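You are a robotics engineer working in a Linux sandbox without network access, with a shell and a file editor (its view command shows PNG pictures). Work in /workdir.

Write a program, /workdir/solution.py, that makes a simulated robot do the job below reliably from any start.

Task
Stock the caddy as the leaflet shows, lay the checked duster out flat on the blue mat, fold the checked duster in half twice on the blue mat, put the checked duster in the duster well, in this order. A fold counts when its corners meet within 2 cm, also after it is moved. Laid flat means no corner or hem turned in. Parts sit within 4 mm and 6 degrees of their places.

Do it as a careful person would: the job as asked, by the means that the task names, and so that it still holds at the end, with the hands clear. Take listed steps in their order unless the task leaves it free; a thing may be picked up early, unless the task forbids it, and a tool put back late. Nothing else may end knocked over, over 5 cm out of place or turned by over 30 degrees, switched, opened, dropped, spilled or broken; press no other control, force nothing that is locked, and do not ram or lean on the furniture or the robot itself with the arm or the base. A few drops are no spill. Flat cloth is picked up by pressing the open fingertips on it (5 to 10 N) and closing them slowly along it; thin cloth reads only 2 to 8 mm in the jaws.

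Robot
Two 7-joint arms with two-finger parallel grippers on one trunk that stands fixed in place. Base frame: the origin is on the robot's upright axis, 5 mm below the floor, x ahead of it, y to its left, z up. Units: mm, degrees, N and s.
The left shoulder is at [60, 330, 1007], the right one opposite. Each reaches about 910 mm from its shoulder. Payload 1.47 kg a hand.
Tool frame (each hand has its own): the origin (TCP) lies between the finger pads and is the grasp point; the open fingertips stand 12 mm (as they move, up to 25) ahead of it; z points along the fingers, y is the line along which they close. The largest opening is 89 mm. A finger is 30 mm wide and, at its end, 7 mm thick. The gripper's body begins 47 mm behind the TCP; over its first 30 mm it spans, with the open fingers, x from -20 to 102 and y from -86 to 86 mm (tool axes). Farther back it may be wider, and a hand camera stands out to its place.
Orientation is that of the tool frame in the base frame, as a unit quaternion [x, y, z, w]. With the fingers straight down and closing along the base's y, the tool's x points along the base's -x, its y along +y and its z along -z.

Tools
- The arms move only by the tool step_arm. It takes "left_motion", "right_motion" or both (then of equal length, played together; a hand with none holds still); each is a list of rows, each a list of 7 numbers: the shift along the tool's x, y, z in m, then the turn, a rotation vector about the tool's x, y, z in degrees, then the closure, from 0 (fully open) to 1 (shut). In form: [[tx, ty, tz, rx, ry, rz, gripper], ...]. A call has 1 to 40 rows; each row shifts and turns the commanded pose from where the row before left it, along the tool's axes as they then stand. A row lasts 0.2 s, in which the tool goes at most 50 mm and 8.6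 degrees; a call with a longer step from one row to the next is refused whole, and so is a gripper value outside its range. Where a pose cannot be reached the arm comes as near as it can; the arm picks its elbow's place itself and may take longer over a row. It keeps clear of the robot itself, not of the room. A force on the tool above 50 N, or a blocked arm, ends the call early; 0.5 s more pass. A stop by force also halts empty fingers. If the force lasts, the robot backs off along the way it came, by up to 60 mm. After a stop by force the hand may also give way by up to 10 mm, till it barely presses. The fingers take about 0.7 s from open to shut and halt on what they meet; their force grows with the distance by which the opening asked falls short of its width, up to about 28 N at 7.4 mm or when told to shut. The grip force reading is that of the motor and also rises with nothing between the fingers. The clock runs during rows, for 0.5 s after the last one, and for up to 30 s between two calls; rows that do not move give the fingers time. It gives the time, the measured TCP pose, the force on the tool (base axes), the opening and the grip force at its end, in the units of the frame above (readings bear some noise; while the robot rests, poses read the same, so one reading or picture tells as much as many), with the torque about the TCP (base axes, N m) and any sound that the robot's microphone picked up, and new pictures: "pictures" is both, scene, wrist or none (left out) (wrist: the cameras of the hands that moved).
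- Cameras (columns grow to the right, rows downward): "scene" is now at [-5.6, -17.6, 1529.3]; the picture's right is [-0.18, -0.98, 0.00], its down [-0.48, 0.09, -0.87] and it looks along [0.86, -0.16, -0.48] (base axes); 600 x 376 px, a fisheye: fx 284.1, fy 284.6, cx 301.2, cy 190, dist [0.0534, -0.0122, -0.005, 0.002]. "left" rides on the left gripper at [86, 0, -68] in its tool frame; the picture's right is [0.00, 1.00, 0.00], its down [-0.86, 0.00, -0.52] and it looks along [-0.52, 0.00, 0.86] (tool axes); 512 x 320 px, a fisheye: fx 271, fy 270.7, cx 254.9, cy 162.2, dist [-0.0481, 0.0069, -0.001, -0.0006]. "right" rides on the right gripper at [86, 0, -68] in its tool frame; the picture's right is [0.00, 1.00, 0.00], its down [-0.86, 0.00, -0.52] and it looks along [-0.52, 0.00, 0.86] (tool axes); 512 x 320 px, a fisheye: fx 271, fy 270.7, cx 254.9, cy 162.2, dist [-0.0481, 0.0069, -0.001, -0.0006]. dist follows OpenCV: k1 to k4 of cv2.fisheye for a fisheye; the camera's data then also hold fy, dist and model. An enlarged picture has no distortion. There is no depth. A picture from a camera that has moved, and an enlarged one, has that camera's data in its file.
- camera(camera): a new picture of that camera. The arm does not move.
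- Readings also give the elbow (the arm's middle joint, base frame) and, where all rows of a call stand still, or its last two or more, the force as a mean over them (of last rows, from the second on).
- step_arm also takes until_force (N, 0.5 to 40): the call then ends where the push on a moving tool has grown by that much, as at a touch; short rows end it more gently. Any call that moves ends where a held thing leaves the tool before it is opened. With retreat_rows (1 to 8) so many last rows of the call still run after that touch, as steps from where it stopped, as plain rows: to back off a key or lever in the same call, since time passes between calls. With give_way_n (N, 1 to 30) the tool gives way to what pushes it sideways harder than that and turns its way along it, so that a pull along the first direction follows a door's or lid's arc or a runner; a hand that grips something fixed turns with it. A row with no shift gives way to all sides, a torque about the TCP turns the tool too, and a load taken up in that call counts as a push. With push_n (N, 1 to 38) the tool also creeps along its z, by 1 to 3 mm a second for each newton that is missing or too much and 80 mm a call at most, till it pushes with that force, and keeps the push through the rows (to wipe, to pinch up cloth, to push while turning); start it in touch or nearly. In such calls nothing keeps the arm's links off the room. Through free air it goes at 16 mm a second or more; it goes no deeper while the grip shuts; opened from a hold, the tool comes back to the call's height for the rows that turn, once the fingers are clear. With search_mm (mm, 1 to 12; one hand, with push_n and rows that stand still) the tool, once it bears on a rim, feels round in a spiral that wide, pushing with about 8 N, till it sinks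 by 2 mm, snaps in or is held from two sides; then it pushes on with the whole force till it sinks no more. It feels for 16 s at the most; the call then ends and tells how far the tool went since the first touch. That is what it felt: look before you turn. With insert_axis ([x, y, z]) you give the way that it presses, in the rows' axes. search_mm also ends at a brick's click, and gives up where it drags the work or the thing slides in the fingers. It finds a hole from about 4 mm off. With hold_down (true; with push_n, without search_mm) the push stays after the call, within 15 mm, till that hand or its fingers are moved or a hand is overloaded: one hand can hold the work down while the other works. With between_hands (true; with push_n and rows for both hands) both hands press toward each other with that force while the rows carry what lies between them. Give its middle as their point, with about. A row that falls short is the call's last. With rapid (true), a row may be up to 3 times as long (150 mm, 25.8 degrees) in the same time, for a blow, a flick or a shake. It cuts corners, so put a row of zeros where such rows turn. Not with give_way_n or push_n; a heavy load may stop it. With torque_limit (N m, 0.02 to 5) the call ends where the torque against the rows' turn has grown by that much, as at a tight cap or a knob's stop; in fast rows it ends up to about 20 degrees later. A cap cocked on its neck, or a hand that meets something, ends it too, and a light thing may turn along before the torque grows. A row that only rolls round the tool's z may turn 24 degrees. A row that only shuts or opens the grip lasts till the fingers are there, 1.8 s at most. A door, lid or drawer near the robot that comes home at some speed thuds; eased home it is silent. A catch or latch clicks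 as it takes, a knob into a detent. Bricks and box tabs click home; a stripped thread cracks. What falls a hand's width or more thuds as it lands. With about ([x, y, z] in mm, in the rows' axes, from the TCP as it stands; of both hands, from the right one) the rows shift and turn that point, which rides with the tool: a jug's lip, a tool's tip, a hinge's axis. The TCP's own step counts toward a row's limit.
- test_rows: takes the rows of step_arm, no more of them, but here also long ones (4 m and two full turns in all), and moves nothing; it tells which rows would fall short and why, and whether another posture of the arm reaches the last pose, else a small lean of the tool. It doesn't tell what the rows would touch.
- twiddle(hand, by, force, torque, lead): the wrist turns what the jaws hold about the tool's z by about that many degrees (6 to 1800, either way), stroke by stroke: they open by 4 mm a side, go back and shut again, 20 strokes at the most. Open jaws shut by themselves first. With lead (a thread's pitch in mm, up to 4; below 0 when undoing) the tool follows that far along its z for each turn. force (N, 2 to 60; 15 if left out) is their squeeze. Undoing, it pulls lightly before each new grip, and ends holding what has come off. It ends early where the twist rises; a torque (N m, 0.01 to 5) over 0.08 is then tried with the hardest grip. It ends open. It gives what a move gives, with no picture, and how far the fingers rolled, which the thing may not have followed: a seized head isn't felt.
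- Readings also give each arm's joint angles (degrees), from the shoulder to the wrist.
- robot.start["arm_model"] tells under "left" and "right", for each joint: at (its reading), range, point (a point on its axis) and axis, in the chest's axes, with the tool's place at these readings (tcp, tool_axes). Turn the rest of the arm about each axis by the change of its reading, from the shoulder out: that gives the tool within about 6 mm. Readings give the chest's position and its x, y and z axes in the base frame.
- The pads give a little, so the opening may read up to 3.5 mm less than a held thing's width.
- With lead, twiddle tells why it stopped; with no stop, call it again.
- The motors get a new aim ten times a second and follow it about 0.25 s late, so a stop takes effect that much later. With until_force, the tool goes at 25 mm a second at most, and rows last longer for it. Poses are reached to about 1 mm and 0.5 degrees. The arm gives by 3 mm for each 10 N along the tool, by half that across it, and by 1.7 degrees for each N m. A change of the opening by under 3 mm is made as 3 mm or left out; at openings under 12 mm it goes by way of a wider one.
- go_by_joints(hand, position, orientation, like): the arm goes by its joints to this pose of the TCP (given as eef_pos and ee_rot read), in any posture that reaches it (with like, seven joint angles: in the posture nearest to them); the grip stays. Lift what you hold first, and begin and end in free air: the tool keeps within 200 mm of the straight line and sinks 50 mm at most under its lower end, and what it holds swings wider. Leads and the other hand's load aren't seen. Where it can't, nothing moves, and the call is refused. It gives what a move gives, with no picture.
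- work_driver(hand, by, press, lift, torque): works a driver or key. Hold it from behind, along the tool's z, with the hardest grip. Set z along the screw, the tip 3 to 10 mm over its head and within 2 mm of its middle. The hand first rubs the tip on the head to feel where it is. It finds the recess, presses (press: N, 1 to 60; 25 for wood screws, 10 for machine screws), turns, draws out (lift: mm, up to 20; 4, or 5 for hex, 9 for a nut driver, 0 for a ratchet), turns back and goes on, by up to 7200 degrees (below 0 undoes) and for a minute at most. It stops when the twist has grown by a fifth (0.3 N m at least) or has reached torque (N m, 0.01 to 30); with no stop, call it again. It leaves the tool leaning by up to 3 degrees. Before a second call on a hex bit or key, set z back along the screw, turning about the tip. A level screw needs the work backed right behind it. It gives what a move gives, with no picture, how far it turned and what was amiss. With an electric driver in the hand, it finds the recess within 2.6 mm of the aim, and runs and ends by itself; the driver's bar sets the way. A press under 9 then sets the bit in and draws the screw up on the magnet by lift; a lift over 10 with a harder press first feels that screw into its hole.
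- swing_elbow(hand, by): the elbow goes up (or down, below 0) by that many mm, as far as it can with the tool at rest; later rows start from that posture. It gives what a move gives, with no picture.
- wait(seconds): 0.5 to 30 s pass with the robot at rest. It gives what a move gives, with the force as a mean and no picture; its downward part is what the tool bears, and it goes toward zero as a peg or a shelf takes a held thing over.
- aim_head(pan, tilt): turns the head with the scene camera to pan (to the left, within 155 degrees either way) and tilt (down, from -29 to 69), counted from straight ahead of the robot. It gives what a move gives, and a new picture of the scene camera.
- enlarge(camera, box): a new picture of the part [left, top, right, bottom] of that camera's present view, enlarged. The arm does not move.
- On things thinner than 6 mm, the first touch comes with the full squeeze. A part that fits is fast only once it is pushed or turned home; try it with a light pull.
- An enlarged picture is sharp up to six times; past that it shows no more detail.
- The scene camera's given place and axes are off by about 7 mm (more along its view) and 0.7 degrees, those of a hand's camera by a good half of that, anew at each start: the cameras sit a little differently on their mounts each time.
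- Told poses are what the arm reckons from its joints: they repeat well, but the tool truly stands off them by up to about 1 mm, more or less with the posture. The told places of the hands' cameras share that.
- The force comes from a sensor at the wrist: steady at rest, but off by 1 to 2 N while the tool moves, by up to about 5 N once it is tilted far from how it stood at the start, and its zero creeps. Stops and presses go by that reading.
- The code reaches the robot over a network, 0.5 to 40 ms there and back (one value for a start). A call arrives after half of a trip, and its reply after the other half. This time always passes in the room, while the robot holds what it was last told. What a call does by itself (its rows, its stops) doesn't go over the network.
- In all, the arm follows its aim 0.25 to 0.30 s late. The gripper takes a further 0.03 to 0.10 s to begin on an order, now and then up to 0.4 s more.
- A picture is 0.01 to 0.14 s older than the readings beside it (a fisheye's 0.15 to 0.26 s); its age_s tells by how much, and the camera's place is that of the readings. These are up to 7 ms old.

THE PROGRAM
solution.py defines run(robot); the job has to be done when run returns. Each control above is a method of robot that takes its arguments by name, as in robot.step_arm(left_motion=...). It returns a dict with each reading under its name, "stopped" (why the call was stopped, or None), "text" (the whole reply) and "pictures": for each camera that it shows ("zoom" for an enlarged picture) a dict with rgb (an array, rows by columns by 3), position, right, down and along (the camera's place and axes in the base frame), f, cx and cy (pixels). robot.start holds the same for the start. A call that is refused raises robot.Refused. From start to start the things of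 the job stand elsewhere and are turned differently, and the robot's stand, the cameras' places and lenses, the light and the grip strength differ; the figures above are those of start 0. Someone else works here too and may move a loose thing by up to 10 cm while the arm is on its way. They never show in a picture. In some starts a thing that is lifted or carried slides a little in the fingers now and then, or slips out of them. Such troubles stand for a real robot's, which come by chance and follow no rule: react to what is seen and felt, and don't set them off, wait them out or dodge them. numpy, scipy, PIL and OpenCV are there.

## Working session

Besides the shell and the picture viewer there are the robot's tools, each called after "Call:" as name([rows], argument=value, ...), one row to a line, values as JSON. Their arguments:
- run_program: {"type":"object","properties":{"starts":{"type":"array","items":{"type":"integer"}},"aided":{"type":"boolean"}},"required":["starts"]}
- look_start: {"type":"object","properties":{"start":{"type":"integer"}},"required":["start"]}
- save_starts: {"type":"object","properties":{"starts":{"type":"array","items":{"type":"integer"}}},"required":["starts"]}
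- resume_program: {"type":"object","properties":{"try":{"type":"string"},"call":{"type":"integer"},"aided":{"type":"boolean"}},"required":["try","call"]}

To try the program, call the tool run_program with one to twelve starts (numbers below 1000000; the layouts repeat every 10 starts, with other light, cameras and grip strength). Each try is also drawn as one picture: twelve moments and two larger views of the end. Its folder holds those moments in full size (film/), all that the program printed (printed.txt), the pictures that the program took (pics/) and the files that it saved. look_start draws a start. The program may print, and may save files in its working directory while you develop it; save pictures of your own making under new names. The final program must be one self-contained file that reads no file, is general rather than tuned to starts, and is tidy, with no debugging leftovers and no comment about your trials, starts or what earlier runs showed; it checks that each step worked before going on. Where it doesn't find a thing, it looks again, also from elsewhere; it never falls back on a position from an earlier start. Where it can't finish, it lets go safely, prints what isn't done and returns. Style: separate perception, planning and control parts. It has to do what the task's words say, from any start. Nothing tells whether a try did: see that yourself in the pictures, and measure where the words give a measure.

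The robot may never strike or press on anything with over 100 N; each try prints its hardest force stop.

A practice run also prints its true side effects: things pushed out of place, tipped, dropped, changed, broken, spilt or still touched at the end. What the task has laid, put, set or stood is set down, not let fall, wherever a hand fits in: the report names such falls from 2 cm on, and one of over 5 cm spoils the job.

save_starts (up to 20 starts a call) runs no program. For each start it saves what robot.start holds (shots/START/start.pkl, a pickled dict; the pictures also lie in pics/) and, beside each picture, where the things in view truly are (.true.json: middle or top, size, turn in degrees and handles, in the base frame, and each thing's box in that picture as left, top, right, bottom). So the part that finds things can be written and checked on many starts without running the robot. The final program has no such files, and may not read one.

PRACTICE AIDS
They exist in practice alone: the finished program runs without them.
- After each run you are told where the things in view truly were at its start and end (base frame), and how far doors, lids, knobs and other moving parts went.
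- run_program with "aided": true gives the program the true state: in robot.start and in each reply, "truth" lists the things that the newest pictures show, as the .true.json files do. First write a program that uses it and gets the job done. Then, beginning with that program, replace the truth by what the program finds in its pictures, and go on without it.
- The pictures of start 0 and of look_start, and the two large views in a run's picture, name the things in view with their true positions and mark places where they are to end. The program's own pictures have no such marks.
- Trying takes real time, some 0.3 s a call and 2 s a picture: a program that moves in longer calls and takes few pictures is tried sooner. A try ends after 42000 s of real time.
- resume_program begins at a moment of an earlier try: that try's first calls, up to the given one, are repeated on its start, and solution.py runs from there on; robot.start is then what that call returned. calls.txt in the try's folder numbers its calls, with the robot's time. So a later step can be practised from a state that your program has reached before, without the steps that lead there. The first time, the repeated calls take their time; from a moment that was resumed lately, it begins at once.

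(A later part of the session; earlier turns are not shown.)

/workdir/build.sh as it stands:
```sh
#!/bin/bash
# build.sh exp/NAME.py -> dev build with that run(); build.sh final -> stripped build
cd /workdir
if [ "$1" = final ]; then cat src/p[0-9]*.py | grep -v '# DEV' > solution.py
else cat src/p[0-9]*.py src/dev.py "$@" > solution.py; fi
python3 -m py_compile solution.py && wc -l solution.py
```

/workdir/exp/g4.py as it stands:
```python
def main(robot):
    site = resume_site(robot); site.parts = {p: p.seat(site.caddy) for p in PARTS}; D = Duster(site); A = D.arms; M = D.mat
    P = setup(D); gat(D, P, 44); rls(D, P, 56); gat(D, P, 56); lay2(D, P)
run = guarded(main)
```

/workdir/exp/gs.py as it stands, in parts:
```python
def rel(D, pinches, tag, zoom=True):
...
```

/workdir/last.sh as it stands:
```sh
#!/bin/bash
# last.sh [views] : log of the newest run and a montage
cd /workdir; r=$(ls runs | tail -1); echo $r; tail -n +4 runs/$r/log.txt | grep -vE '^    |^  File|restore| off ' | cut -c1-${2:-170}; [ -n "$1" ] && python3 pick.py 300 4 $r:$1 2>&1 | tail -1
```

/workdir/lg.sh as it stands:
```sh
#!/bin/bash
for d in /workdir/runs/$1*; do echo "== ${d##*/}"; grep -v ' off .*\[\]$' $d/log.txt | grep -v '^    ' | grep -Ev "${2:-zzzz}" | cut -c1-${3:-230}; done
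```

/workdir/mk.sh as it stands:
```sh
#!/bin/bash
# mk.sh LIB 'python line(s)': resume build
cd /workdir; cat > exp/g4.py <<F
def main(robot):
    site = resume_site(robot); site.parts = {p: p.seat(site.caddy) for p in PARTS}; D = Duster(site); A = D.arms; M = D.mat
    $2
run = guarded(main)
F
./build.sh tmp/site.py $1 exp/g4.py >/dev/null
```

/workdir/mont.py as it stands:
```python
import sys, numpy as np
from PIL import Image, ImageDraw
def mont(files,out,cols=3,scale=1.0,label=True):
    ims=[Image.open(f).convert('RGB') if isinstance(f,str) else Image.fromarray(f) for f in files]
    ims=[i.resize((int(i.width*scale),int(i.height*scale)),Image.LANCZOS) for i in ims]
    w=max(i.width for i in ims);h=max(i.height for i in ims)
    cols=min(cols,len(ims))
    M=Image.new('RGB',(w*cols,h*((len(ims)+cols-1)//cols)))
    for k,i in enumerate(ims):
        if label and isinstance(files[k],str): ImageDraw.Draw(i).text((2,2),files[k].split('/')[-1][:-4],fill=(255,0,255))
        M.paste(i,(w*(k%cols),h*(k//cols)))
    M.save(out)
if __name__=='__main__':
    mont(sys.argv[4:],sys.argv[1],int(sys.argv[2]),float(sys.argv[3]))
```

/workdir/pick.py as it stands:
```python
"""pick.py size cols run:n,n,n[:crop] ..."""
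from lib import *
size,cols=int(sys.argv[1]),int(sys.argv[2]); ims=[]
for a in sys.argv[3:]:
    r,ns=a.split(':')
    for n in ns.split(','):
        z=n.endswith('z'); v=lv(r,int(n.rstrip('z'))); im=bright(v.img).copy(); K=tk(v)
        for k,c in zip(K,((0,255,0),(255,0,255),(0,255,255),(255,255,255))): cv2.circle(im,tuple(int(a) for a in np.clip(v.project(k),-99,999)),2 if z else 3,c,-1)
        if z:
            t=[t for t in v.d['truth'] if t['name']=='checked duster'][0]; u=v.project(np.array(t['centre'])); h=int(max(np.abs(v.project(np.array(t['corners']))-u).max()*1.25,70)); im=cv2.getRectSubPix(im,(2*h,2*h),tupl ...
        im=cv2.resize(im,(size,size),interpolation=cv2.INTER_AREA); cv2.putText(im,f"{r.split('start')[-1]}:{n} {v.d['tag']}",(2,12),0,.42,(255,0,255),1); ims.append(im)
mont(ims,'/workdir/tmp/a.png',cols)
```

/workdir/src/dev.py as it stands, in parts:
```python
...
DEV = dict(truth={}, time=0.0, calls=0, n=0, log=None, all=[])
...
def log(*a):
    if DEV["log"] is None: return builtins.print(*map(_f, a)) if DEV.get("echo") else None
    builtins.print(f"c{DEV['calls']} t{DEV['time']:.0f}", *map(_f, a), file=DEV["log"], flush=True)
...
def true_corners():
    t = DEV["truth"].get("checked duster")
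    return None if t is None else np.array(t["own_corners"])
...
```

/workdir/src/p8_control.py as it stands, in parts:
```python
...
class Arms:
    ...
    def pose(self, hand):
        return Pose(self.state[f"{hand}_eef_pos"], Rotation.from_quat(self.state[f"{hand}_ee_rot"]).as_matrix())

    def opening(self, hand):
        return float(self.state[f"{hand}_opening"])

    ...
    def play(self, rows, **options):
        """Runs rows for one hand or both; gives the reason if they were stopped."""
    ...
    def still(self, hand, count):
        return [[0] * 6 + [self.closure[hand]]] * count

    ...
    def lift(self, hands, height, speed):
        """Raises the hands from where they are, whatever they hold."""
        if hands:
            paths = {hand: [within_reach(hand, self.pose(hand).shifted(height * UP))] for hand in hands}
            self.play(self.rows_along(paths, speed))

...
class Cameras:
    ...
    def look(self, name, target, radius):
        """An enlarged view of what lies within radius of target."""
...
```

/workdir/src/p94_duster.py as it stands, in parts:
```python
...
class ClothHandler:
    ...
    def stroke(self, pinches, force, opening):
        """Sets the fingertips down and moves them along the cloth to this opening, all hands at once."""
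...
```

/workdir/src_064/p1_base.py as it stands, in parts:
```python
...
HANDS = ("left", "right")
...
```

Call:
resume_program(try="074_start54", call=277, aided=true)

```text
start 54: the program ran to its end; ended at 635 s after 34 calls; force stops 0; side effects: none; picture: runs/075_start54/film.png
truly, at the start (base frame, mm): chalk carton middle [520.0, 564.0, 801.0], turned 79.0 degrees; chalk carton middle [561.0, 451.0, 801.0], turned -90.0 degrees; chalk carton middle [553.0, 174.0, 801.0], turned 165.0 degrees; chalk carton middle [562.0, 275.0, 801.0], turned -90.0 degrees; board rubber middle [626.0, 75.0, 776.0], turned 177.0 degrees; chalk holder middle [716.0, 105.0, 810.0], turned -90.0 degrees; checked duster middle [763.0, -196.0, 764.0], its own corners [[747.0, -144.0, 748.0], [671.0, -176.0, 763.0], [808.0, -312.0, 748.0], [799.0, -149.0, 753.0]], 29% lying open; blue mat top [705.0, -169.0, 747.0], turned -90.0 degrees; duster well top [735.0, 260.0, 763.0], turned -90.0 degrees; caddy kit board middle [687.0, 331.0, 765.0], turned -90.0 degrees; blackboard caddy middle [735.0, 331.0, 776.0], turned -90.0 degrees
truly, at the end (base frame, mm): chalk carton middle [758.0, 475.0, 806.0], turned 90.0 degrees; chalk carton middle [653.0, 475.0, 806.0], turned -90.0 degrees; chalk carton middle [810.0, 475.0, 806.0], turned -90.0 degrees; chalk carton middle [705.0, 475.0, 806.0], turned -90.0 degrees; board rubber middle [780.0, 398.0, 781.0], turned -90.0 degrees; chalk holder middle [666.0, 397.0, 817.0], turned -77.0 degrees; checked duster middle [681.0, -59.0, 751.0], its own corners [[739.0, -130.0, 748.0], [740.0, -125.0, 758.0], [756.0, -111.0, 751.0], [765.0, -114.0, 748.0]], 27% lying open; blue mat top [705.0, -169.0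, 747.0], turned -90.0 degrees; duster well top [735.0, 261.0, 763.0], turned -90.0 degrees; caddy kit board middle [687.0, 331.0, 765.0], turned -90.0 degrees; blackboard caddy middle [735.0, 332.0, 776.0], turned -90.0 degrees
```

```bash
cd /workdir && ./last.sh 3,4,5,6,7,8,9,10 200
```

```text
075_start54
c10 t586 start 3 [[-144,-15,0],[141,-12,5],[144,-2,-2],[-146,-5,-2]] asym -2.43 skew 3.16 len 287.59 [43.60 43.60]
c15 t602 gather 3 [[left [-35.7 160.5] [ 91.   0. -28.] 44 2.60] [right [-34.2  48.5] [-89.   0.   0.] 44 2.60]] [[ 0.8 -0.6  9.3] [-1.6 -0.6 10.2]]
c16 t602 g44 4 [[-124,-20,0],[127,-2,5],[131,4,-2],[-128,-13,-2]] asym 3.11 skew 17.22 len 254.33 [2.60 2.60]
c21 t606 rel 5 [[-125,-17,0],[128,-1,5],[132,5,-2],[-130,-11,-2]] asym 2.67 skew 15.68 len 256.80 [55.40 55.40]
c26 t619 gather 5 [[left [-35.7 160.5] [ 91.   0. -28.] 56 3.60] [right [-34.2  48.5] [-89.   0.   0.] 56 4.00]] [[-1.   0.5  9. ] [ 0.8 -0.3  9.7]]
c27 t619 g56 6 [[-109,-14,0],[100,-8,5],[109,0,-2],[-118,-7,-2]] asym -9.37 skew 6.84 len 217.65 [3.60 4.00]
c29 t627    down 7 [[35,36,-2],[37,41,8],[53,56,1],[62,52,-2]] open 0.22 top 44
c34 t635 LOOK 8 share 0.26 [162 147 136 147] rag 6 | [[35,37,-2],[36,42,8],[53,56,1],[61,53,-2]] open 0.27 top 23
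c34 t635 RESULT F2 31.00
FileNotFoundError: [Errno 2] No such file or directory: '/workdir/runs/075_start54/v009.pkl'
```

View /workdir/tmp/a.png

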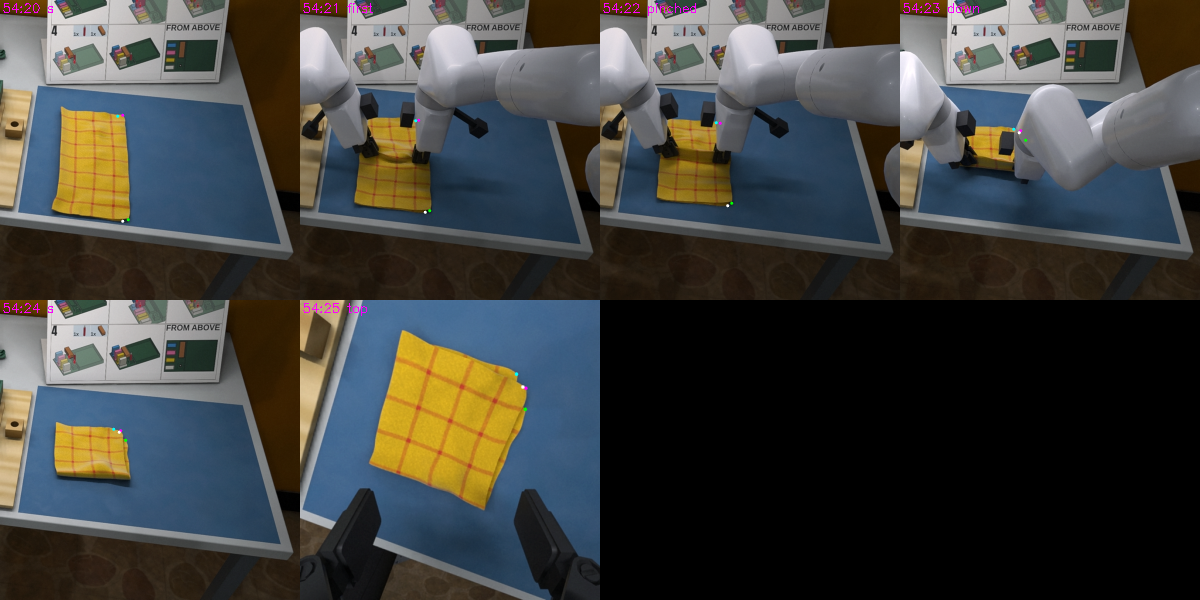

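```bash
cd /workdir && python3 pick.py 330 3 075_start54:3,4,5,6,7,8
```

```text
(no output)
```

View /workdir/tmp/a.png

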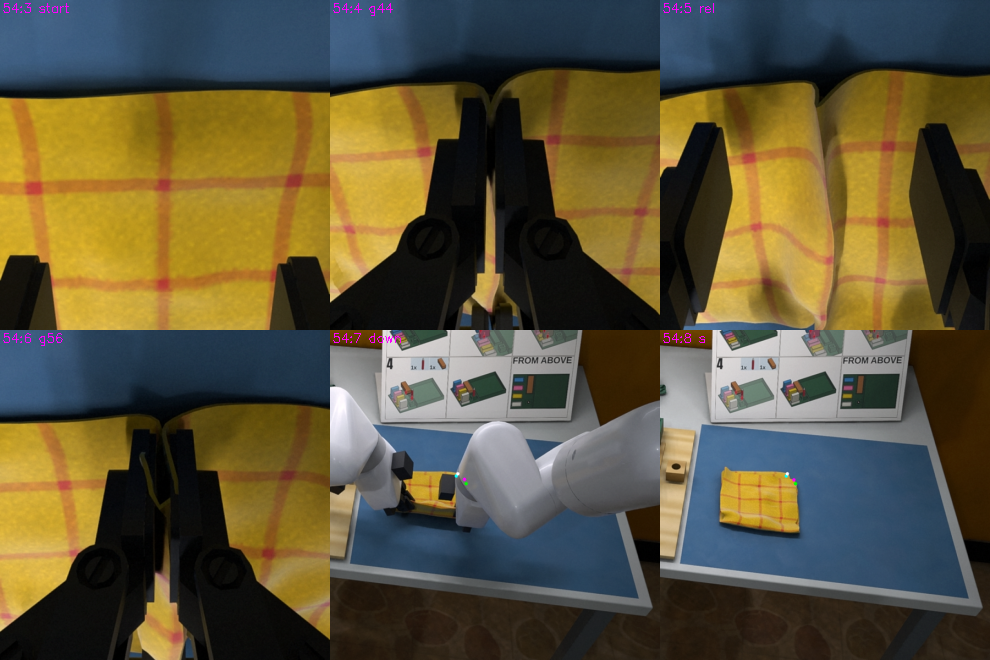

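```bash
cd /workdir && for r in 067 069 071 072 073; do ./lg.sh $r 'restore|foot|probe' 190; done; cat exp/rf.py | head -70
```

```text
== 067_start54
c5 t491 LOOK 1 share 0.54 [298 143 298 149] rag 4 | [[-170,145,-2],[108,141,-2],[117,151,7],[-173,153,0]] open 0.53 top 11
c7 t492 LOOK 2 share 0.54 [299 144 298 148] rag 4 | [[-170,145,-2],[108,141,-2],[117,151,7],[-173,153,0]] open 0.53 top 11
c7 t492 RESULT F1 16.00
c14 t514 gather 2 [[left [-27.7 140.1] [91.  0.  0.] 44 3.30] [right [-23.3  22.2] [-89.  -0.  24.] 44 4.00]] [[ 0.1 -0.6  9.3] [1.4 0.6 9.4]]
c15 t514    pinched 3 [[-153,141,-2],[91,143,-2],[98,153,6],[-154,146,1]] open 0.44 top 22
c17 t520    hang 4 [[-249,150,43],[-247,141,52],[-226,150,53],[-274,150,49]] open 0.07 top 191
c19 t524    edge 5 [[-221,149,-44],[-220,141,-32],[-208,154,-33],[-231,150,-44]] open 0.17 top 60
c21 t528    down 6 [[-105,152,-2],[-90,144,2],[-90,159,-2],[-109,154,1]] open 0.24 top 23
c26 t536 LOOK 7 share 0.28 [154 142 161 152] rag 3 | [[-105,152,-2],[-90,144,2],[-90,159,-2],[-109,154,1]] open 0.26 top 20
c26 t536 RESULT F2 21.00
== 069_start54
c5 t491 LOOK 1 share 0.54 [299 144 298 148] rag 4 | [[-170,145,-2],[108,141,-2],[117,151,7],[-173,153,0]] open 0.53 top 11
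c7 t492 LOOK 2 share 0.54 [299 144 298 148] rag 4 | [[-170,145,-2],[108,141,-2],[117,151,7],[-173,153,0]] open 0.53 top 11
c7 t492 RESULT F1 16.00
c14 t514 gather 2 [[left [-27.7 140.1] [91.  0.  0.] 44 3.30] [right [-23.3  22.2] [-89.  -0.  24.] 44 4.00]] [[ 0.1 -0.6  9.3] [1.4 0.6 9.4]]
c15 t514    pinched 3 [[-153,141,-2],[91,143,-2],[98,153,6],[-154,146,1]] open 0.44 top 22
c17 t520    hang 4 [[-252,150,43],[-249,141,52],[-229,150,53],[-277,151,49]] open 0.07 top 191
c19 t524    edge 5 [[-197,156,-2],[-186,144,1],[-184,161,-2],[-197,161,2]] open 0.14 top 107
c21 t528    down 6 [[-104,152,-1],[-91,142,1],[-90,159,-2],[-104,157,3]] open 0.24 top 23
c26 t537 LOOK 7 share 0.28 [155 142 161 150] rag 4 | [[-104,152,-1],[-92,142,1],[-90,159,-2],[-104,157,3]] open 0.26 top 21
c26 t537 RESULT F2 19.00
== 071_start54
c5 t491 LOOK 1 share 0.54 [298 143 298 149] rag 4 | [[-170,145,-2],[108,141,-2],[117,151,7],[-173,153,0]] open 0.53 top 11
c7 t492 LOOK 2 share 0.54 [299 144 298 148] rag 4 | [[-170,145,-2],[108,141,-2],[117,151,7],[-173,153,0]] open 0.53 top 11
c7 t492 RESULT F1 16.00
c14 t509 gather 2 [[left [-27.6 140.1] [91.  0.  0.] 44 3.60] [right [-23.3  22.2] [-89.  -0.  24.] 44 3.30]] [[ 0.  -0.3  9.1] [-1.5 -0.3  9.8]]
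c15 t509    pinched 3 [[-151,145,-2],[91,138,-2],[98,147,6],[-153,153,0]] open 0.43 top 23
c18 t514    hang 4 [[124,78,-1],[127,75,13],[135,149,47],[90,154,37]] open 0.11 top 178
c20 t517    comb 5 [[92,84,-2],[87,75,0],[56,149,3],[16,156,-2]] open 0.16 top 129
c20 t517 [-6.69 -4.55]
c22 t520    down 6 [[18,82,-2],[11,74,0],[-23,147,4],[-29,154,-2]] open 0.29 top 26
c29 t536 LOOK 7 share 0.31 [193 188 138 140] rag 21 | [[18,82,-2],[11,74,0],[-23,147,4],[-29,154,-2]] open 0.3 top 25
c29 t536 RESULT F2 89.00
== 072_start54
c5 t491 LOOK 1 share 0.54 [299 144 298 148] rag 4 | [[-170,145,-2],[108,141,-2],[117,151,7],[-173,153,0]] open 0.53 top 11
c7 t492 LOOK 2 share 0.54 [299 144 298 148] rag 4 | [[-170,145,-2],[108,141,-2],[117,151,7],[-173,153,0]] open 0.53 top 11
c7 t492 RESULT F1 16.00
c14 t514 gather 2 [[left [-27.7 140.1] [91.  0.  0.] 44 4.00] [right [-23.3  22.2] [-89.  -0.  24.] 44 3.30]] [[-0.2 -0.3  9.2] [-0.1 -0.3  8.9]]
c15 t514    pinched 3 [[-152,140,-2],[91,143,-2],[99,153,6],[-154,147,1]] open 0.44 top 24
c20 t518    open 4 [[-152,140,-2],[91,143,-2],[99,153,6],[-155,147,1]] open 0.44 top 21
c25 t532 gather 4 [[left [-27.7 140.1] [91.  0.  0.] 46 5.00] [right [-23.3  22.2] [-89.  -0.  24.] 46 4.00]] [[-0.4  0.   9.1] [-0.8 -0.1  9.6]]
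c26 t532    pinched 5 [[-137,138,-2],[77,140,-2],[84,150,6],[-139,142,0]] open 0.38 top 40
c28 t538    hang 6 [[-250,144,63],[-244,142,68],[-224,151,65],[-261,144,61]] open 0.06 top 207
c28 t538 op 5.00 4.00
c30 t542    edge 7 [[-176,142,0],[-166,141,2],[-164,155,-2],[-186,142,-2]] open 0.1 top 123
c32 t546    down 8 [[-87,137,3],[-77,136,2],[-78,151,-2],[-96,136,4]] open 0.2 top 39
c37 t553 LOOK 9 share 0.28 [151 134 161 164] rag 4 | [[-88,137,1],[-77,137,2],[-78,151,-2],[-97,136,3]] open 0.25 top 20
c37 t553 RESULT F2 25.00
== 073_start54
c5 t491 LOOK 1 share 0.54 [299 144 298 148] rag 4 | [[-170,145,-2],[108,141,-2],[117,151,7],[-173,153,0]] open 0.53 top 11
c7 t492 LOOK 2 share 0.54 [299 144 298 148] rag 4 | [[-170,145,-2],[108,141,-2],[117,151,7],[-173,153,0]] open 0.53 top 11
c7 t492 RESULT F1 16.00
c14 t515 gather 2 [[left [-27.6 140.1] [91.  0.  0.] 44 3.30] [right [-23.3  22.2] [-89.  -0.  24.] 44 3.60]] [[-0.3 -0.6  8.9] [-0.2  0.1  9.1]]
c15 t515    pinched 3 [[-151,141,-2],[92,144,-2],[99,154,6],[-153,149,1]] open 0.44 top 22
c20 t519    open 4 [[-152,141,-2],[91,143,-2],[99,154,6],[-154,148,1]] open 0.44 top 19
c25 t530 gather 4 [[left [-27.6 140.1] [91.  0.  0.] 46 5.00] [right [-23.3  22.2] [-89.  -0.  24.] 46 4.00]] [[ 0.3 -0.7  9.2] [-1.7 -0.1  9.9]]
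c26 t530    pinched 5 [[-138,141,-2],[77,144,-2],[83,154,6],[-140,144,0]] open 0.39 top 37
c29 t536    hang 6 [[109,153,49],[116,140,59],[130,154,62],[96,151,46]] open 0.09 top 184
c29 t536 op 5.00 4.00
c31 t538    comb 7 [[9,153,1],[17,139,10],[31,153,13],[7,150,-1]] open 0.09 top 136
c31 t538 [-6.69 -4.54]
c33 t541    down 8 [[-39,154,0],[-46,144,2],[-43,158,9],[-41,150,-2]] open 0.25 top 27
c40 t559 LOOK 9 share 0.26 [152 154 140 138] rag 4 | [[-39,154,0],[-45,144,2],[-42,158,10],[-41,150,-2]] open 0.25 top 18
c40 t559 RESULT F2 16.00
def rfold(D, strip, op=44, force=9, inset=(18, 10), y=None, tag="F2", shift=0, slope=OVER_EDGE, end=20, speed=90, detail=True, roll=0, rel=16):
    A, M = D.arms, D.mat; c = [k.p for k in strip.corners]
    way = unit(c[1] + c[2] - c[0] - c[3]); line = np.cross(UP, way)
    ends = {"left": (c[2] + c[3]) / 2 - inset[0] * line + shift * way, "right": (c[0] + c[1]) / 2 + inset[1] * line + shift * way}
    options = [pinch_options(h, p, way, op, D.relief, least_tilt=-24) for h, p in ends.items()]
    for p in itertools.chain(*options): p.cost += p.tilt ** 2 * (p.hand == "left")
    P = choose(options); record(D, "F1", strip)
    P = gather2(D, P, force)
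    mid = (ends["left"] + ends["right"]) / 2; m = M.local(mid); y = m[1] if y is None else y; spin = M.yaw - heading(way)
    def route(points, roll=0):
        return plan_route(P, {h: [(M(q) + turn_z(spin) @ (p.point - mid), p.yaw + spin, (p.tilt, -roll * toward(p.yaw + spin + 90) @ D.ahead)) for q in points] for h, p in P.items()}, D.relief)
    pts = [(m[0], m[1], 175)] + [(x + end * (x > -200) - 15 * (x <= -200), y, z) for x, z in slope]
    if detail:
        A.move(route(pts[:2]), speed=speed, loaded=True, settle=3); log_truth(D, "hang"); log("op", A.opening("left"), A.opening("right"))
        A.move(route(pts[2:4]), speed=speed, loaded=True, settle=3); log_truth(D, "edge"); pts = pts[4:]
    A.move(route(pts, roll), speed=speed, loaded=True); log_truth(D, "down")
    A.grip({h: rel for h in P}); A.lift(P, 30, 50); A.lift(P, 150, 200)
    square = D.look(); record(D, tag, square); D.view_from_above(square.middle); return square
def probe(D, h, corner, u, v, force=5, yaw=None):
    """shut fingertips cover the quadrant outward (-u,-v) of corner; u along the pads (30), v across (14)"""
    A = D.arms; A.closure[h] = 1.0; az = azimuth(h, corner); yaw = az + wrap(heading(u) - az, 180)
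    p = tool_pose(corner - 15 * u - 7 * v + 25 * UP, yaw)
    if norm(A.pose(h).p - p.p) > 100: A.move({h: p.shifted(80 * UP)})
    A.move({h: [p.shifted(25 * UP), p.shifted(13 * UP)]}, speed=90, settle=1)
    A.play({h: A.still(h, 10)}, push_n=force)
    q, f = A.pose(h).p - p.p, A.force(h); A.lift([h], 20, 90); return q, f
def rback(D, strip, op=44, force=9, inset=(18, 10), tag="F2", speed=90, roll=-50, slope=((110, 160), (100, 142), (10, 112), (-60, 60), (-110, 25), (-150, 4))):
    A, M = D.arms, D.mat; c = [k.p for k in strip.corners]
    way = unit(c[1] + c[2] - c[0] - c[3]); line = np.cross(UP, way)
    ends = {"left": (c[2] + c[3]) / 2 - inset[0] * line, "right": (c[0] + c[1]) / 2 + inset[1] * line}
    options = [pinch_options(h, p, way, op, D.relief, least_tilt=-24) for h, p in ends.items()]
    for p in itertools.chain(*options): p.cost += p.tilt ** 2 * (p.hand == "left")
    P = choose(options); record(D, "F1", strip)
    P = gather2(D, P, force)
    mid = (ends["left"] + ends["right"]) / 2; m = M.local(mid); y = m[1]; spin = M.yaw - heading(way)
    def route(points):
        return {h: [Pose(M([x, y, z + 5]), leaning(-roll * D.ahead) @ turn_z(spin)) * p.pose.shifted(-mid) for x, z in points] for h, p in P.items()}
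    A.lift(P, 150, speed)
    A.move(route(slope[:1]), speed=speed, loaded=True, settle=3); log_truth(D, "hang"); log("op", A.opening("left"), A.opening("right"))
    A.move(route(slope[1:3]), speed=speed, loaded=True, settle=3); log_truth(D, "comb")
    log([D.relief.under_hand(p[-1], 16) for p in route(slope).values()])
    A.move(route(slope[3:]), speed=speed, loaded=True); log_truth(D, "down")
    A.grip({h: 16 for h in P}); A.move({h: A.pose(h).nudged([0, 0, -35, 0, 0, 0]) for h in P}, speed=50); A.lift(P, 150, 200)
    square = D.look(); record(D, tag, square); D.view_from_above(square.middle); return square

def gather2(D, P, force):
    A = D.arms; D.hover(P); D.stroke(P, force, 0); record(D, "pinched", P)
    if DEV.get("two"):
        A.move({h: p.pose.shifted(4 * UP) for h, p in P.items()}, speed=50); A.grip({h: 16 for h in P}); A.lift(P, 10, 50)
        P = {h: replace(p, opening=DEV["two"]) for h, p in P.items()}; A.grip({h: DEV["two"] for h in P}); log_truth(D, "open")
        D.stroke(P, force, 0); record(D, "pinched", P)
    return P
STEEP = ((-230,175),(-230,92),(-160,92),(-100,70),(-40,30),(0,4))
```

```bash
cd /workdir && cat >> exp/gs.py <<'E'
def gat(D, pinches, op, to=0, force=9):
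    D.stroke({h: replace(p, opening=op) for h, p in pinches.items()}, force, to); rel(D, pinches, f"g{op}"); log([D.arms.state[f"{h}_grip_force"] for h in HANDS])
def hang(D, pinches):
    A = D.arms; A.lift(pinches, 160, 90); A.play({h: A.still(h, 4) for h in pinches})
    DEV["tag"] = "hang"; v = D.site.cameras.look("right", A.pose("right")([0, 0, 70]), 110)
    K = true_corners() - A.pose("right")([0, 0, 25]); log("hang", v.number, str(K.round().astype(int).tolist()).replace(" ", ""), [A.opening(h) for h in HANDS])
E
./mk.sh exp/gs.py 'P = setup(D); gat(D, P, 44, 8); rls(D, P, 52); gat(D, P, 52, 5); hang(D, P); lay2(D, P)'
```

```text
(no output)
```

Call:
resume_program(try="074_start54", call=277, aided=true)

```text
start 54: the program ran to its end; ended at 621 s after 31 calls; force stops 0; side effects: chalk cloth is still touched; picture: runs/076_start54/film.png
truly, at the start (base frame, mm): chalk carton middle [520.0, 564.0, 801.0], turned 79.0 degrees; chalk carton middle [561.0, 451.0, 801.0], turned -90.0 degrees; chalk carton middle [553.0, 174.0, 801.0], turned 165.0 degrees; chalk carton middle [562.0, 275.0, 801.0], turned -90.0 degrees; board rubber middle [626.0, 75.0, 776.0], turned 177.0 degrees; chalk holder middle [716.0, 105.0, 810.0], turned -90.0 degrees; checked duster middle [763.0, -196.0, 764.0], its own corners [[747.0, -144.0, 748.0], [671.0, -176.0, 763.0], [808.0, -312.0, 748.0], [799.0, -149.0, 753.0]], 29% lying open; blue mat top [705.0, -169.0, 747.0], turned -90.0 degrees; duster well top [735.0, 260.0, 763.0], turned -90.0 degrees; caddy kit board middle [687.0, 331.0, 765.0], turned -90.0 degrees; blackboard caddy middle [735.0, 331.0, 776.0], turned -90.0 degrees
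truly, at the end (base frame, mm): chalk carton middle [758.0, 475.0, 806.0], turned 90.0 degrees; chalk carton middle [653.0, 475.0, 806.0], turned -90.0 degrees; chalk carton middle [810.0, 475.0, 806.0], turned -90.0 degrees; chalk carton middle [705.0, 475.0, 806.0], turned -90.0 degrees; board rubber middle [780.0, 398.0, 781.0], turned -90.0 degrees; chalk holder middle [666.0, 397.0, 817.0], turned -77.0 degrees; checked duster middle [753.0, -45.0, 851.0], its own corners [[712.0, -45.0, 770.0], [774.0, -79.0, 776.0], [765.0, -69.0, 771.0], [753.0, -66.0, 766.0]], 9% lying open; blue mat top [705.0, -169.0, 747.0], turned -90.0 degrees; duster well top [735.0, 261.0, 763.0], turned -90.0 degrees; blackboard set leaflet middle [1027.0, -139.0, 880.0], turned -80.0 degrees; blackboard caddy middle [735.0, 332.0, 776.0], turned -90.0 degrees; caddy kit board middle [687.0, 331.0, 765.0], turned -90.0 degrees; school t-shirt middle [976.0, 278.0, 783.0], its own corners (two of the hem, then the upper outer ends) [[896.0, 282.0, 749.0], [971.0, 300.0, 749.0], [993.0, 179.0, 748.0], [915.0, 350.0, 750.0]], the middle of its top edge [1068.0, 225.0, 749.0], 17% lying open
EXC Trouble('a move was stopped in row 6 (right hand): the held thing left the tool; the commanded pose is now the measured one')
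```

```bash
cd /workdir && ./last.sh 4,5,6,7,8,9 200
```

```text
076_start54
c10 t585 start 3 [[-144,-15,0],[141,-12,5],[144,-2,-2],[-146,-5,-2]] asym -2.52 skew 3.04 len 287.60 [43.60 43.60]
c15 t598 smooth 3 [[left [-35.7 160.5] [ 91.   0. -28.] 44 5.90] [right [-34.2  48.5] [-89.   0.   0.] 44 9.90]] [[ 0.8 -0.7  9.1] [ 1.7 -0.4  8.9]]
c16 t598 g44 4 [[-124,-18,0],[117,-14,5],[130,-4,-2],[-127,-10,-2]] asym -1.60 skew 4.71 len 248.62 [5.90 9.90]
c16 t598 [0.40 0.40]
c21 t603 rel 5 [[-123,-18,0],[119,-14,5],[131,-4,-2],[-127,-10,-2]] asym 0.40 skew 4.69 len 249.62 [52.10 52.10]
c26 t615 smooth 5 [[left [-35.7 160.5] [ 91.   0. -28.] 52 4.00] [right [-34.2  48.5] [-89.   0.   0.] 52 5.00]] [[ 0.8 -1.1  8.2] [ 0.5 -0.4  9.6]]
c27 t615 g52 6 [[-107,-16,0],[99,-11,5],[111,-3,-2],[-110,-10,-2]] asym -3.05 skew 6.32 len 213.14 [4.00 5.00]
c27 t615 [6.40 17.80]
c30 t619 hang 7 [[-9,-17,-111],[9,-17,-100],[-1,-8,-116],[-2,-9,-118]] [4.00 5.00]
c31 t621    STOPPED: stopped in row 6 (right hand): the held thing left the tool; the commanded pose is now the measured one [[-0.4  0.  -0.2] [ 0.7 -1.1 -0.7]]
c31 t621 Traceback (most recent call last):
<run_path>.Trouble: a move was stopped in row 6 (right hand): the held thing left the tool; the commanded pose is now the measured one

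FileNotFoundError: [Errno 2] No such file or directory: '/workdir/runs/076_start54/v008.pkl'
```

View /workdir/tmp/a.png

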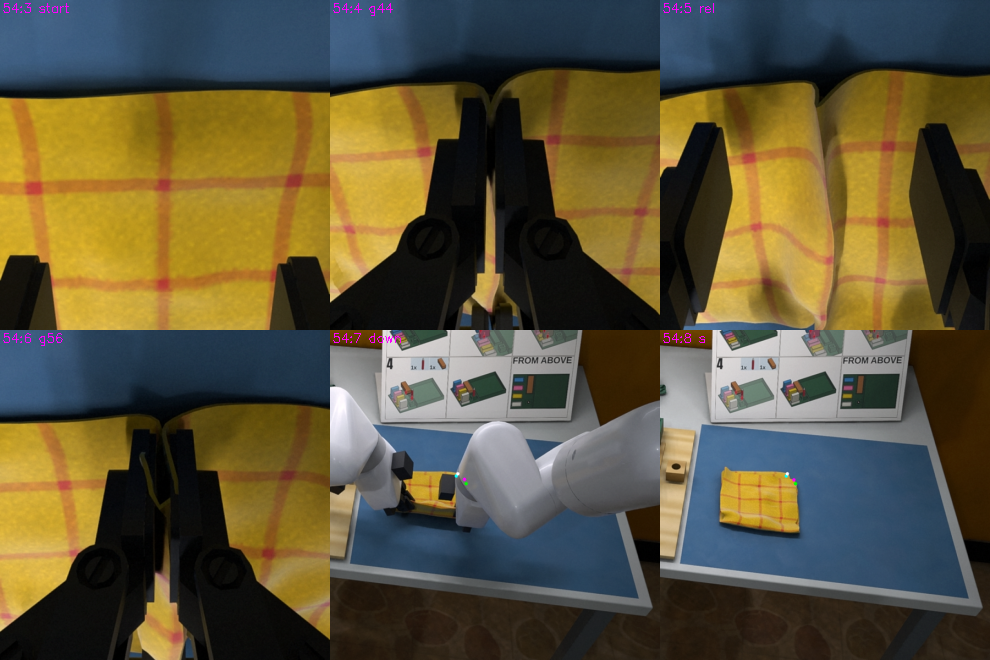

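```bash
cd /workdir && cat pick.py && cat lib.py | head -50
```

```text
"""pick.py size cols run:n,n,n[:crop] ..."""
from lib import *
size,cols=int(sys.argv[1]),int(sys.argv[2]); ims=[]
for a in sys.argv[3:]:
    r,ns=a.split(':')
    for n in ns.split(','):
        z=n.endswith('z'); v=lv(r,int(n.rstrip('z'))); im=bright(v.img).copy(); K=tk(v)
        for k,c in zip(K,((0,255,0),(255,0,255),(0,255,255),(255,255,255))): cv2.circle(im,tuple(int(a) for a in np.clip(v.project(k),-99,999)),2 if z else 3,c,-1)
        if z:
            t=[t for t in v.d['truth'] if t['name']=='checked duster'][0]; u=v.project(np.array(t['centre'])); h=int(max(np.abs(v.project(np.array(t['corners']))-u).max()*1.25,70)); im=cv2.getRectSubPix(im,(2*h,2*h),tuple(map(float,u)))
        im=cv2.resize(im,(size,size),interpolation=cv2.INTER_AREA); cv2.putText(im,f"{r.split('start')[-1]}:{n} {v.d['tag']}",(2,12),0,.42,(255,0,255),1); ims.append(im)
mont(ims,'/workdir/tmp/a.png',cols)
import glob,pickle,time,sys
for _f in sorted(glob.glob('/workdir/src/p[0-9]*.py'))+['/workdir/src/dev.py']: exec(compile(open(_f).read(),_f,'exec'))
from mont import mont
DEV['echo']=True
np.set_printoptions(precision=2,suppress=True,linewidth=170)
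def load(s): return pickle.load(open(f'/workdir/runs/008_start{s}/views.pkl','rb'))
def tr(S,n): return [t for t in S['truth'] if t['name']==n]
def lv(f,n=None):
    """load a kept view: returns View with .d (dict), .caddy, .mat"""
    if n is not None: f=f'/workdir/runs/{f}/v{n:03d}.pkl'
    d=pickle.load(open(f,'rb')); p=d['picture']; p['rgb']=cv2.imdecode(p['rgb'],1)
    v=View(p,d['mount'],d['white'],[b.placed(Pose(a,R)) for a,R,o in d['hands'].values() for b in hand_boxes(o)])
    v.d=d; v.caddy=Pose(*d['caddy']) if 'caddy' in d else None; v.mat=Pose(*d['mat']) if 'mat' in d else None; v.img=p['rgb']; v.file=f
    return v
def draw_rims(v,frame,rims,img=None,col=(255,0,255)):
    img=v.img.copy() if img is None else img
    for r in rims:
        for u in v.project(frame(r.points()[0])): cv2.circle(img,(int(u[0]*8),int(u[1]*8)),8,col,-1,cv2.LINE_AA,3)
    return img
def grey(a): return np.dstack([np.clip(a*255,0,255).astype(np.uint8)]*3)
def tf(v,name):
    t=[t for t in v.d['truth'] if t['name']==name]
    return Pose(t[0]['top'],turn_z(t[0]['yaw']+90)) if t else None
def tk(v):
    t=[t for t in v.d['truth'] if t['name']=='checked duster']
    return np.array(t[0]['own_corners']) if t else np.zeros((0,3))
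def draw_sil(S,K=(),lines=False,tips=None):
    im=grey(.4+S.lines*8) if lines else np.clip(S.rgb*200/max(1,np.percentile(S.rgb,98)),0,255).astype(np.uint8)
    px=lambda p:tuple(int(round(a)) for a in S.pixels_at(p))
    for t in S.tips() if tips is None else tips:
        for d in (t.onward,t.backward): cv2.line(im,px(t.p),px(t.p+30*d),(255,0,255),1,cv2.LINE_AA)
        cv2.putText(im,f'{t.trueness:.2f}',px(t.p-22*t.inward+[4,-16,0]),0,.5,(255,255,255),1)
    for k in K: cv2.circle(im,px(S.view.on_level(S.view.project(k),S.frame.p[2])),5,(0,255,0),1)
    return im[70:520,70:590]
def sil(v): return Silhouette(v, v.mat * Pose([-6, -4, 0]), MAT_SIZE / 2 + [7, 10])
def draw_sil(S,K=()):
    im=np.clip(S.rgb*210/max(1,np.percentile(S.rgb,98)),0,255).astype(np.uint8).copy()
    cv2.polylines(im,[S.pixels_at(S.outline).round().astype(np.int32)],True,(255,0,255),1)
    for k in K: cv2.circle(im,tuple(S.pixels_at(k).round().astype(int).tolist()),3,(0,255,0),-1)
    return im[::-1,::-1].copy()
def states(run):
    out=[]
    with open(f'/workdir/runs/{run}/states.pkl','rb') as f:
        while True:
            try: out.append(pickle.load(f))
            except EOFError: return out
def bright(im,size=None):
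    im=np.clip(im*min(2.5,210/np.percentile(im,98)),0,255).astype(np.uint8)
    return im if size is None else cv2.resize(im,size,interpolation=cv2.INTER_AREA)
def draw_part(v,part,pose,size=150,half=75,poses=()):
```

```bash
cd /workdir && ./mk.sh exp/gs.py 'P = setup(D); gat(D, P, 44, 9); rls(D, P, 52); gat(D, P, 52, 8); A.grip({h: 0 for h in HANDS}); rel(D, P, "shut"); hang(D, P); lay2(D, P)'
```

```text
(no output)
```

Call:
resume_program(try="074_start54", call=277, aided=true)

```text
start 54: the program ran to its end; ended at 632 s after 39 calls; force stops 0; side effects: none; picture: runs/077_start54/film.png
truly, at the start (base frame, mm): chalk carton middle [520.0, 564.0, 801.0], turned 79.0 degrees; chalk carton middle [561.0, 451.0, 801.0], turned -90.0 degrees; chalk carton middle [553.0, 174.0, 801.0], turned 165.0 degrees; chalk carton middle [562.0, 275.0, 801.0], turned -90.0 degrees; board rubber middle [626.0, 75.0, 776.0], turned 177.0 degrees; chalk holder middle [716.0, 105.0, 810.0], turned -90.0 degrees; checked duster middle [763.0, -196.0, 764.0], its own corners [[747.0, -144.0, 748.0], [671.0, -176.0, 763.0], [808.0, -312.0, 748.0], [799.0, -149.0, 753.0]], 29% lying open; blue mat top [705.0, -169.0, 747.0], turned -90.0 degrees; duster well top [735.0, 260.0, 763.0], turned -90.0 degrees; caddy kit board middle [687.0, 331.0, 765.0], turned -90.0 degrees; blackboard caddy middle [735.0, 331.0, 776.0], turned -90.0 degrees
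truly, at the end (base frame, mm): chalk carton middle [758.0, 475.0, 806.0], turned 90.0 degrees; chalk carton middle [653.0, 475.0, 806.0], turned -90.0 degrees; chalk carton middle [810.0, 475.0, 806.0], turned -90.0 degrees; chalk carton middle [705.0, 475.0, 806.0], turned -90.0 degrees; board rubber middle [780.0, 398.0, 781.0], turned -90.0 degrees; chalk holder middle [666.0, 397.0, 817.0], turned -77.0 degrees; checked duster middle [683.0, -65.0, 751.0], its own corners [[738.0, -139.0, 748.0], [744.0, -126.0, 757.0], [765.0, -101.0, 749.0], [761.0, -129.0, 748.0]], 28% lying open; blue mat top [705.0, -169.0, 747.0], turned -90.0 degrees; duster well top [735.0, 261.0, 763.0], turned -90.0 degrees; caddy kit board middle [687.0, 331.0, 765.0], turned -90.0 degrees; blackboard caddy middle [735.0, 332.0, 776.0], turned -90.0 degrees
```

```bash
cd /workdir && sed -i "s|^        z=n.endswith('z');|        if not os.path.exists(f'runs/{r}/v{int(n.rstrip(\"z\")):03d}.pkl'): continue\n        z=n.endswith('z');|" pick.py && ./last.sh 4,5,6,7,8,9,10z 200
```

```text
077_start54
c10 t585 start 3 [[-144,-15,0],[141,-12,5],[144,-2,-2],[-146,-5,-2]] asym -2.52 skew 3.04 len 287.60 [43.60 43.60]
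c15 t597 smooth 3 [[left [-35.7 160.5] [ 91.   0. -28.] 44 8.20] [right [-34.2  48.5] [-89.   0.   0.] 44 6.90]] [[ 1.3 -0.5  9.3] [ 0.9 -0.4  8.6]]
c16 t597 g44 4 [[-124,-20,0],[127,-8,5],[134,1,-2],[-127,-12,-2]] asym 4.96 skew 12.10 len 255.25 [8.20 6.90]
c16 t597 [0.10 0.00]
c21 t602 rel 5 [[-124,-20,0],[128,-7,5],[134,2,-2],[-127,-12,-2]] asym 5.47 skew 13.09 len 255.76 [52.50 51.50]
c26 t613 smooth 5 [[left [-35.7 160.5] [ 91.   0. -28.] 52 5.90] [right [-34.2  48.5] [-89.   0.   0.] 52 5.90]] [[-1.4 -0.1  8.5] [-0.6 -0.8  9.4]]
c27 t613 g52 6 [[-108,-19,1],[100,-12,5],[115,-1,-2],[-114,-14,-2]] asym -3.10 skew 10.24 len 218.21 [5.90 5.90]
c27 t613 [0.60 0.80]
c29 t614 shut 7 [[-110,-16,1],[98,-13,5],[113,-3,-2],[-116,-11,-2]] asym -7.08 skew 5.74 len 218.13 [3.60 4.00]
c32 t618 hang 8 [[-9,-19,-109],[21,-6,-97],[6,3,-112],[-8,-12,-123]] [3.60 4.00]
c34 t624    down 9 [[34,28,-2],[39,41,7],[62,66,-1],[57,38,-2]] open 0.23 top 47
c39 t632 LOOK 10 share 0.27 [160 157 141 142] rag 8 | [[34,28,-2],[40,41,7],[62,66,-1],[57,38,-2]] open 0.28 top 13
c39 t632 RESULT F2 47.00
```

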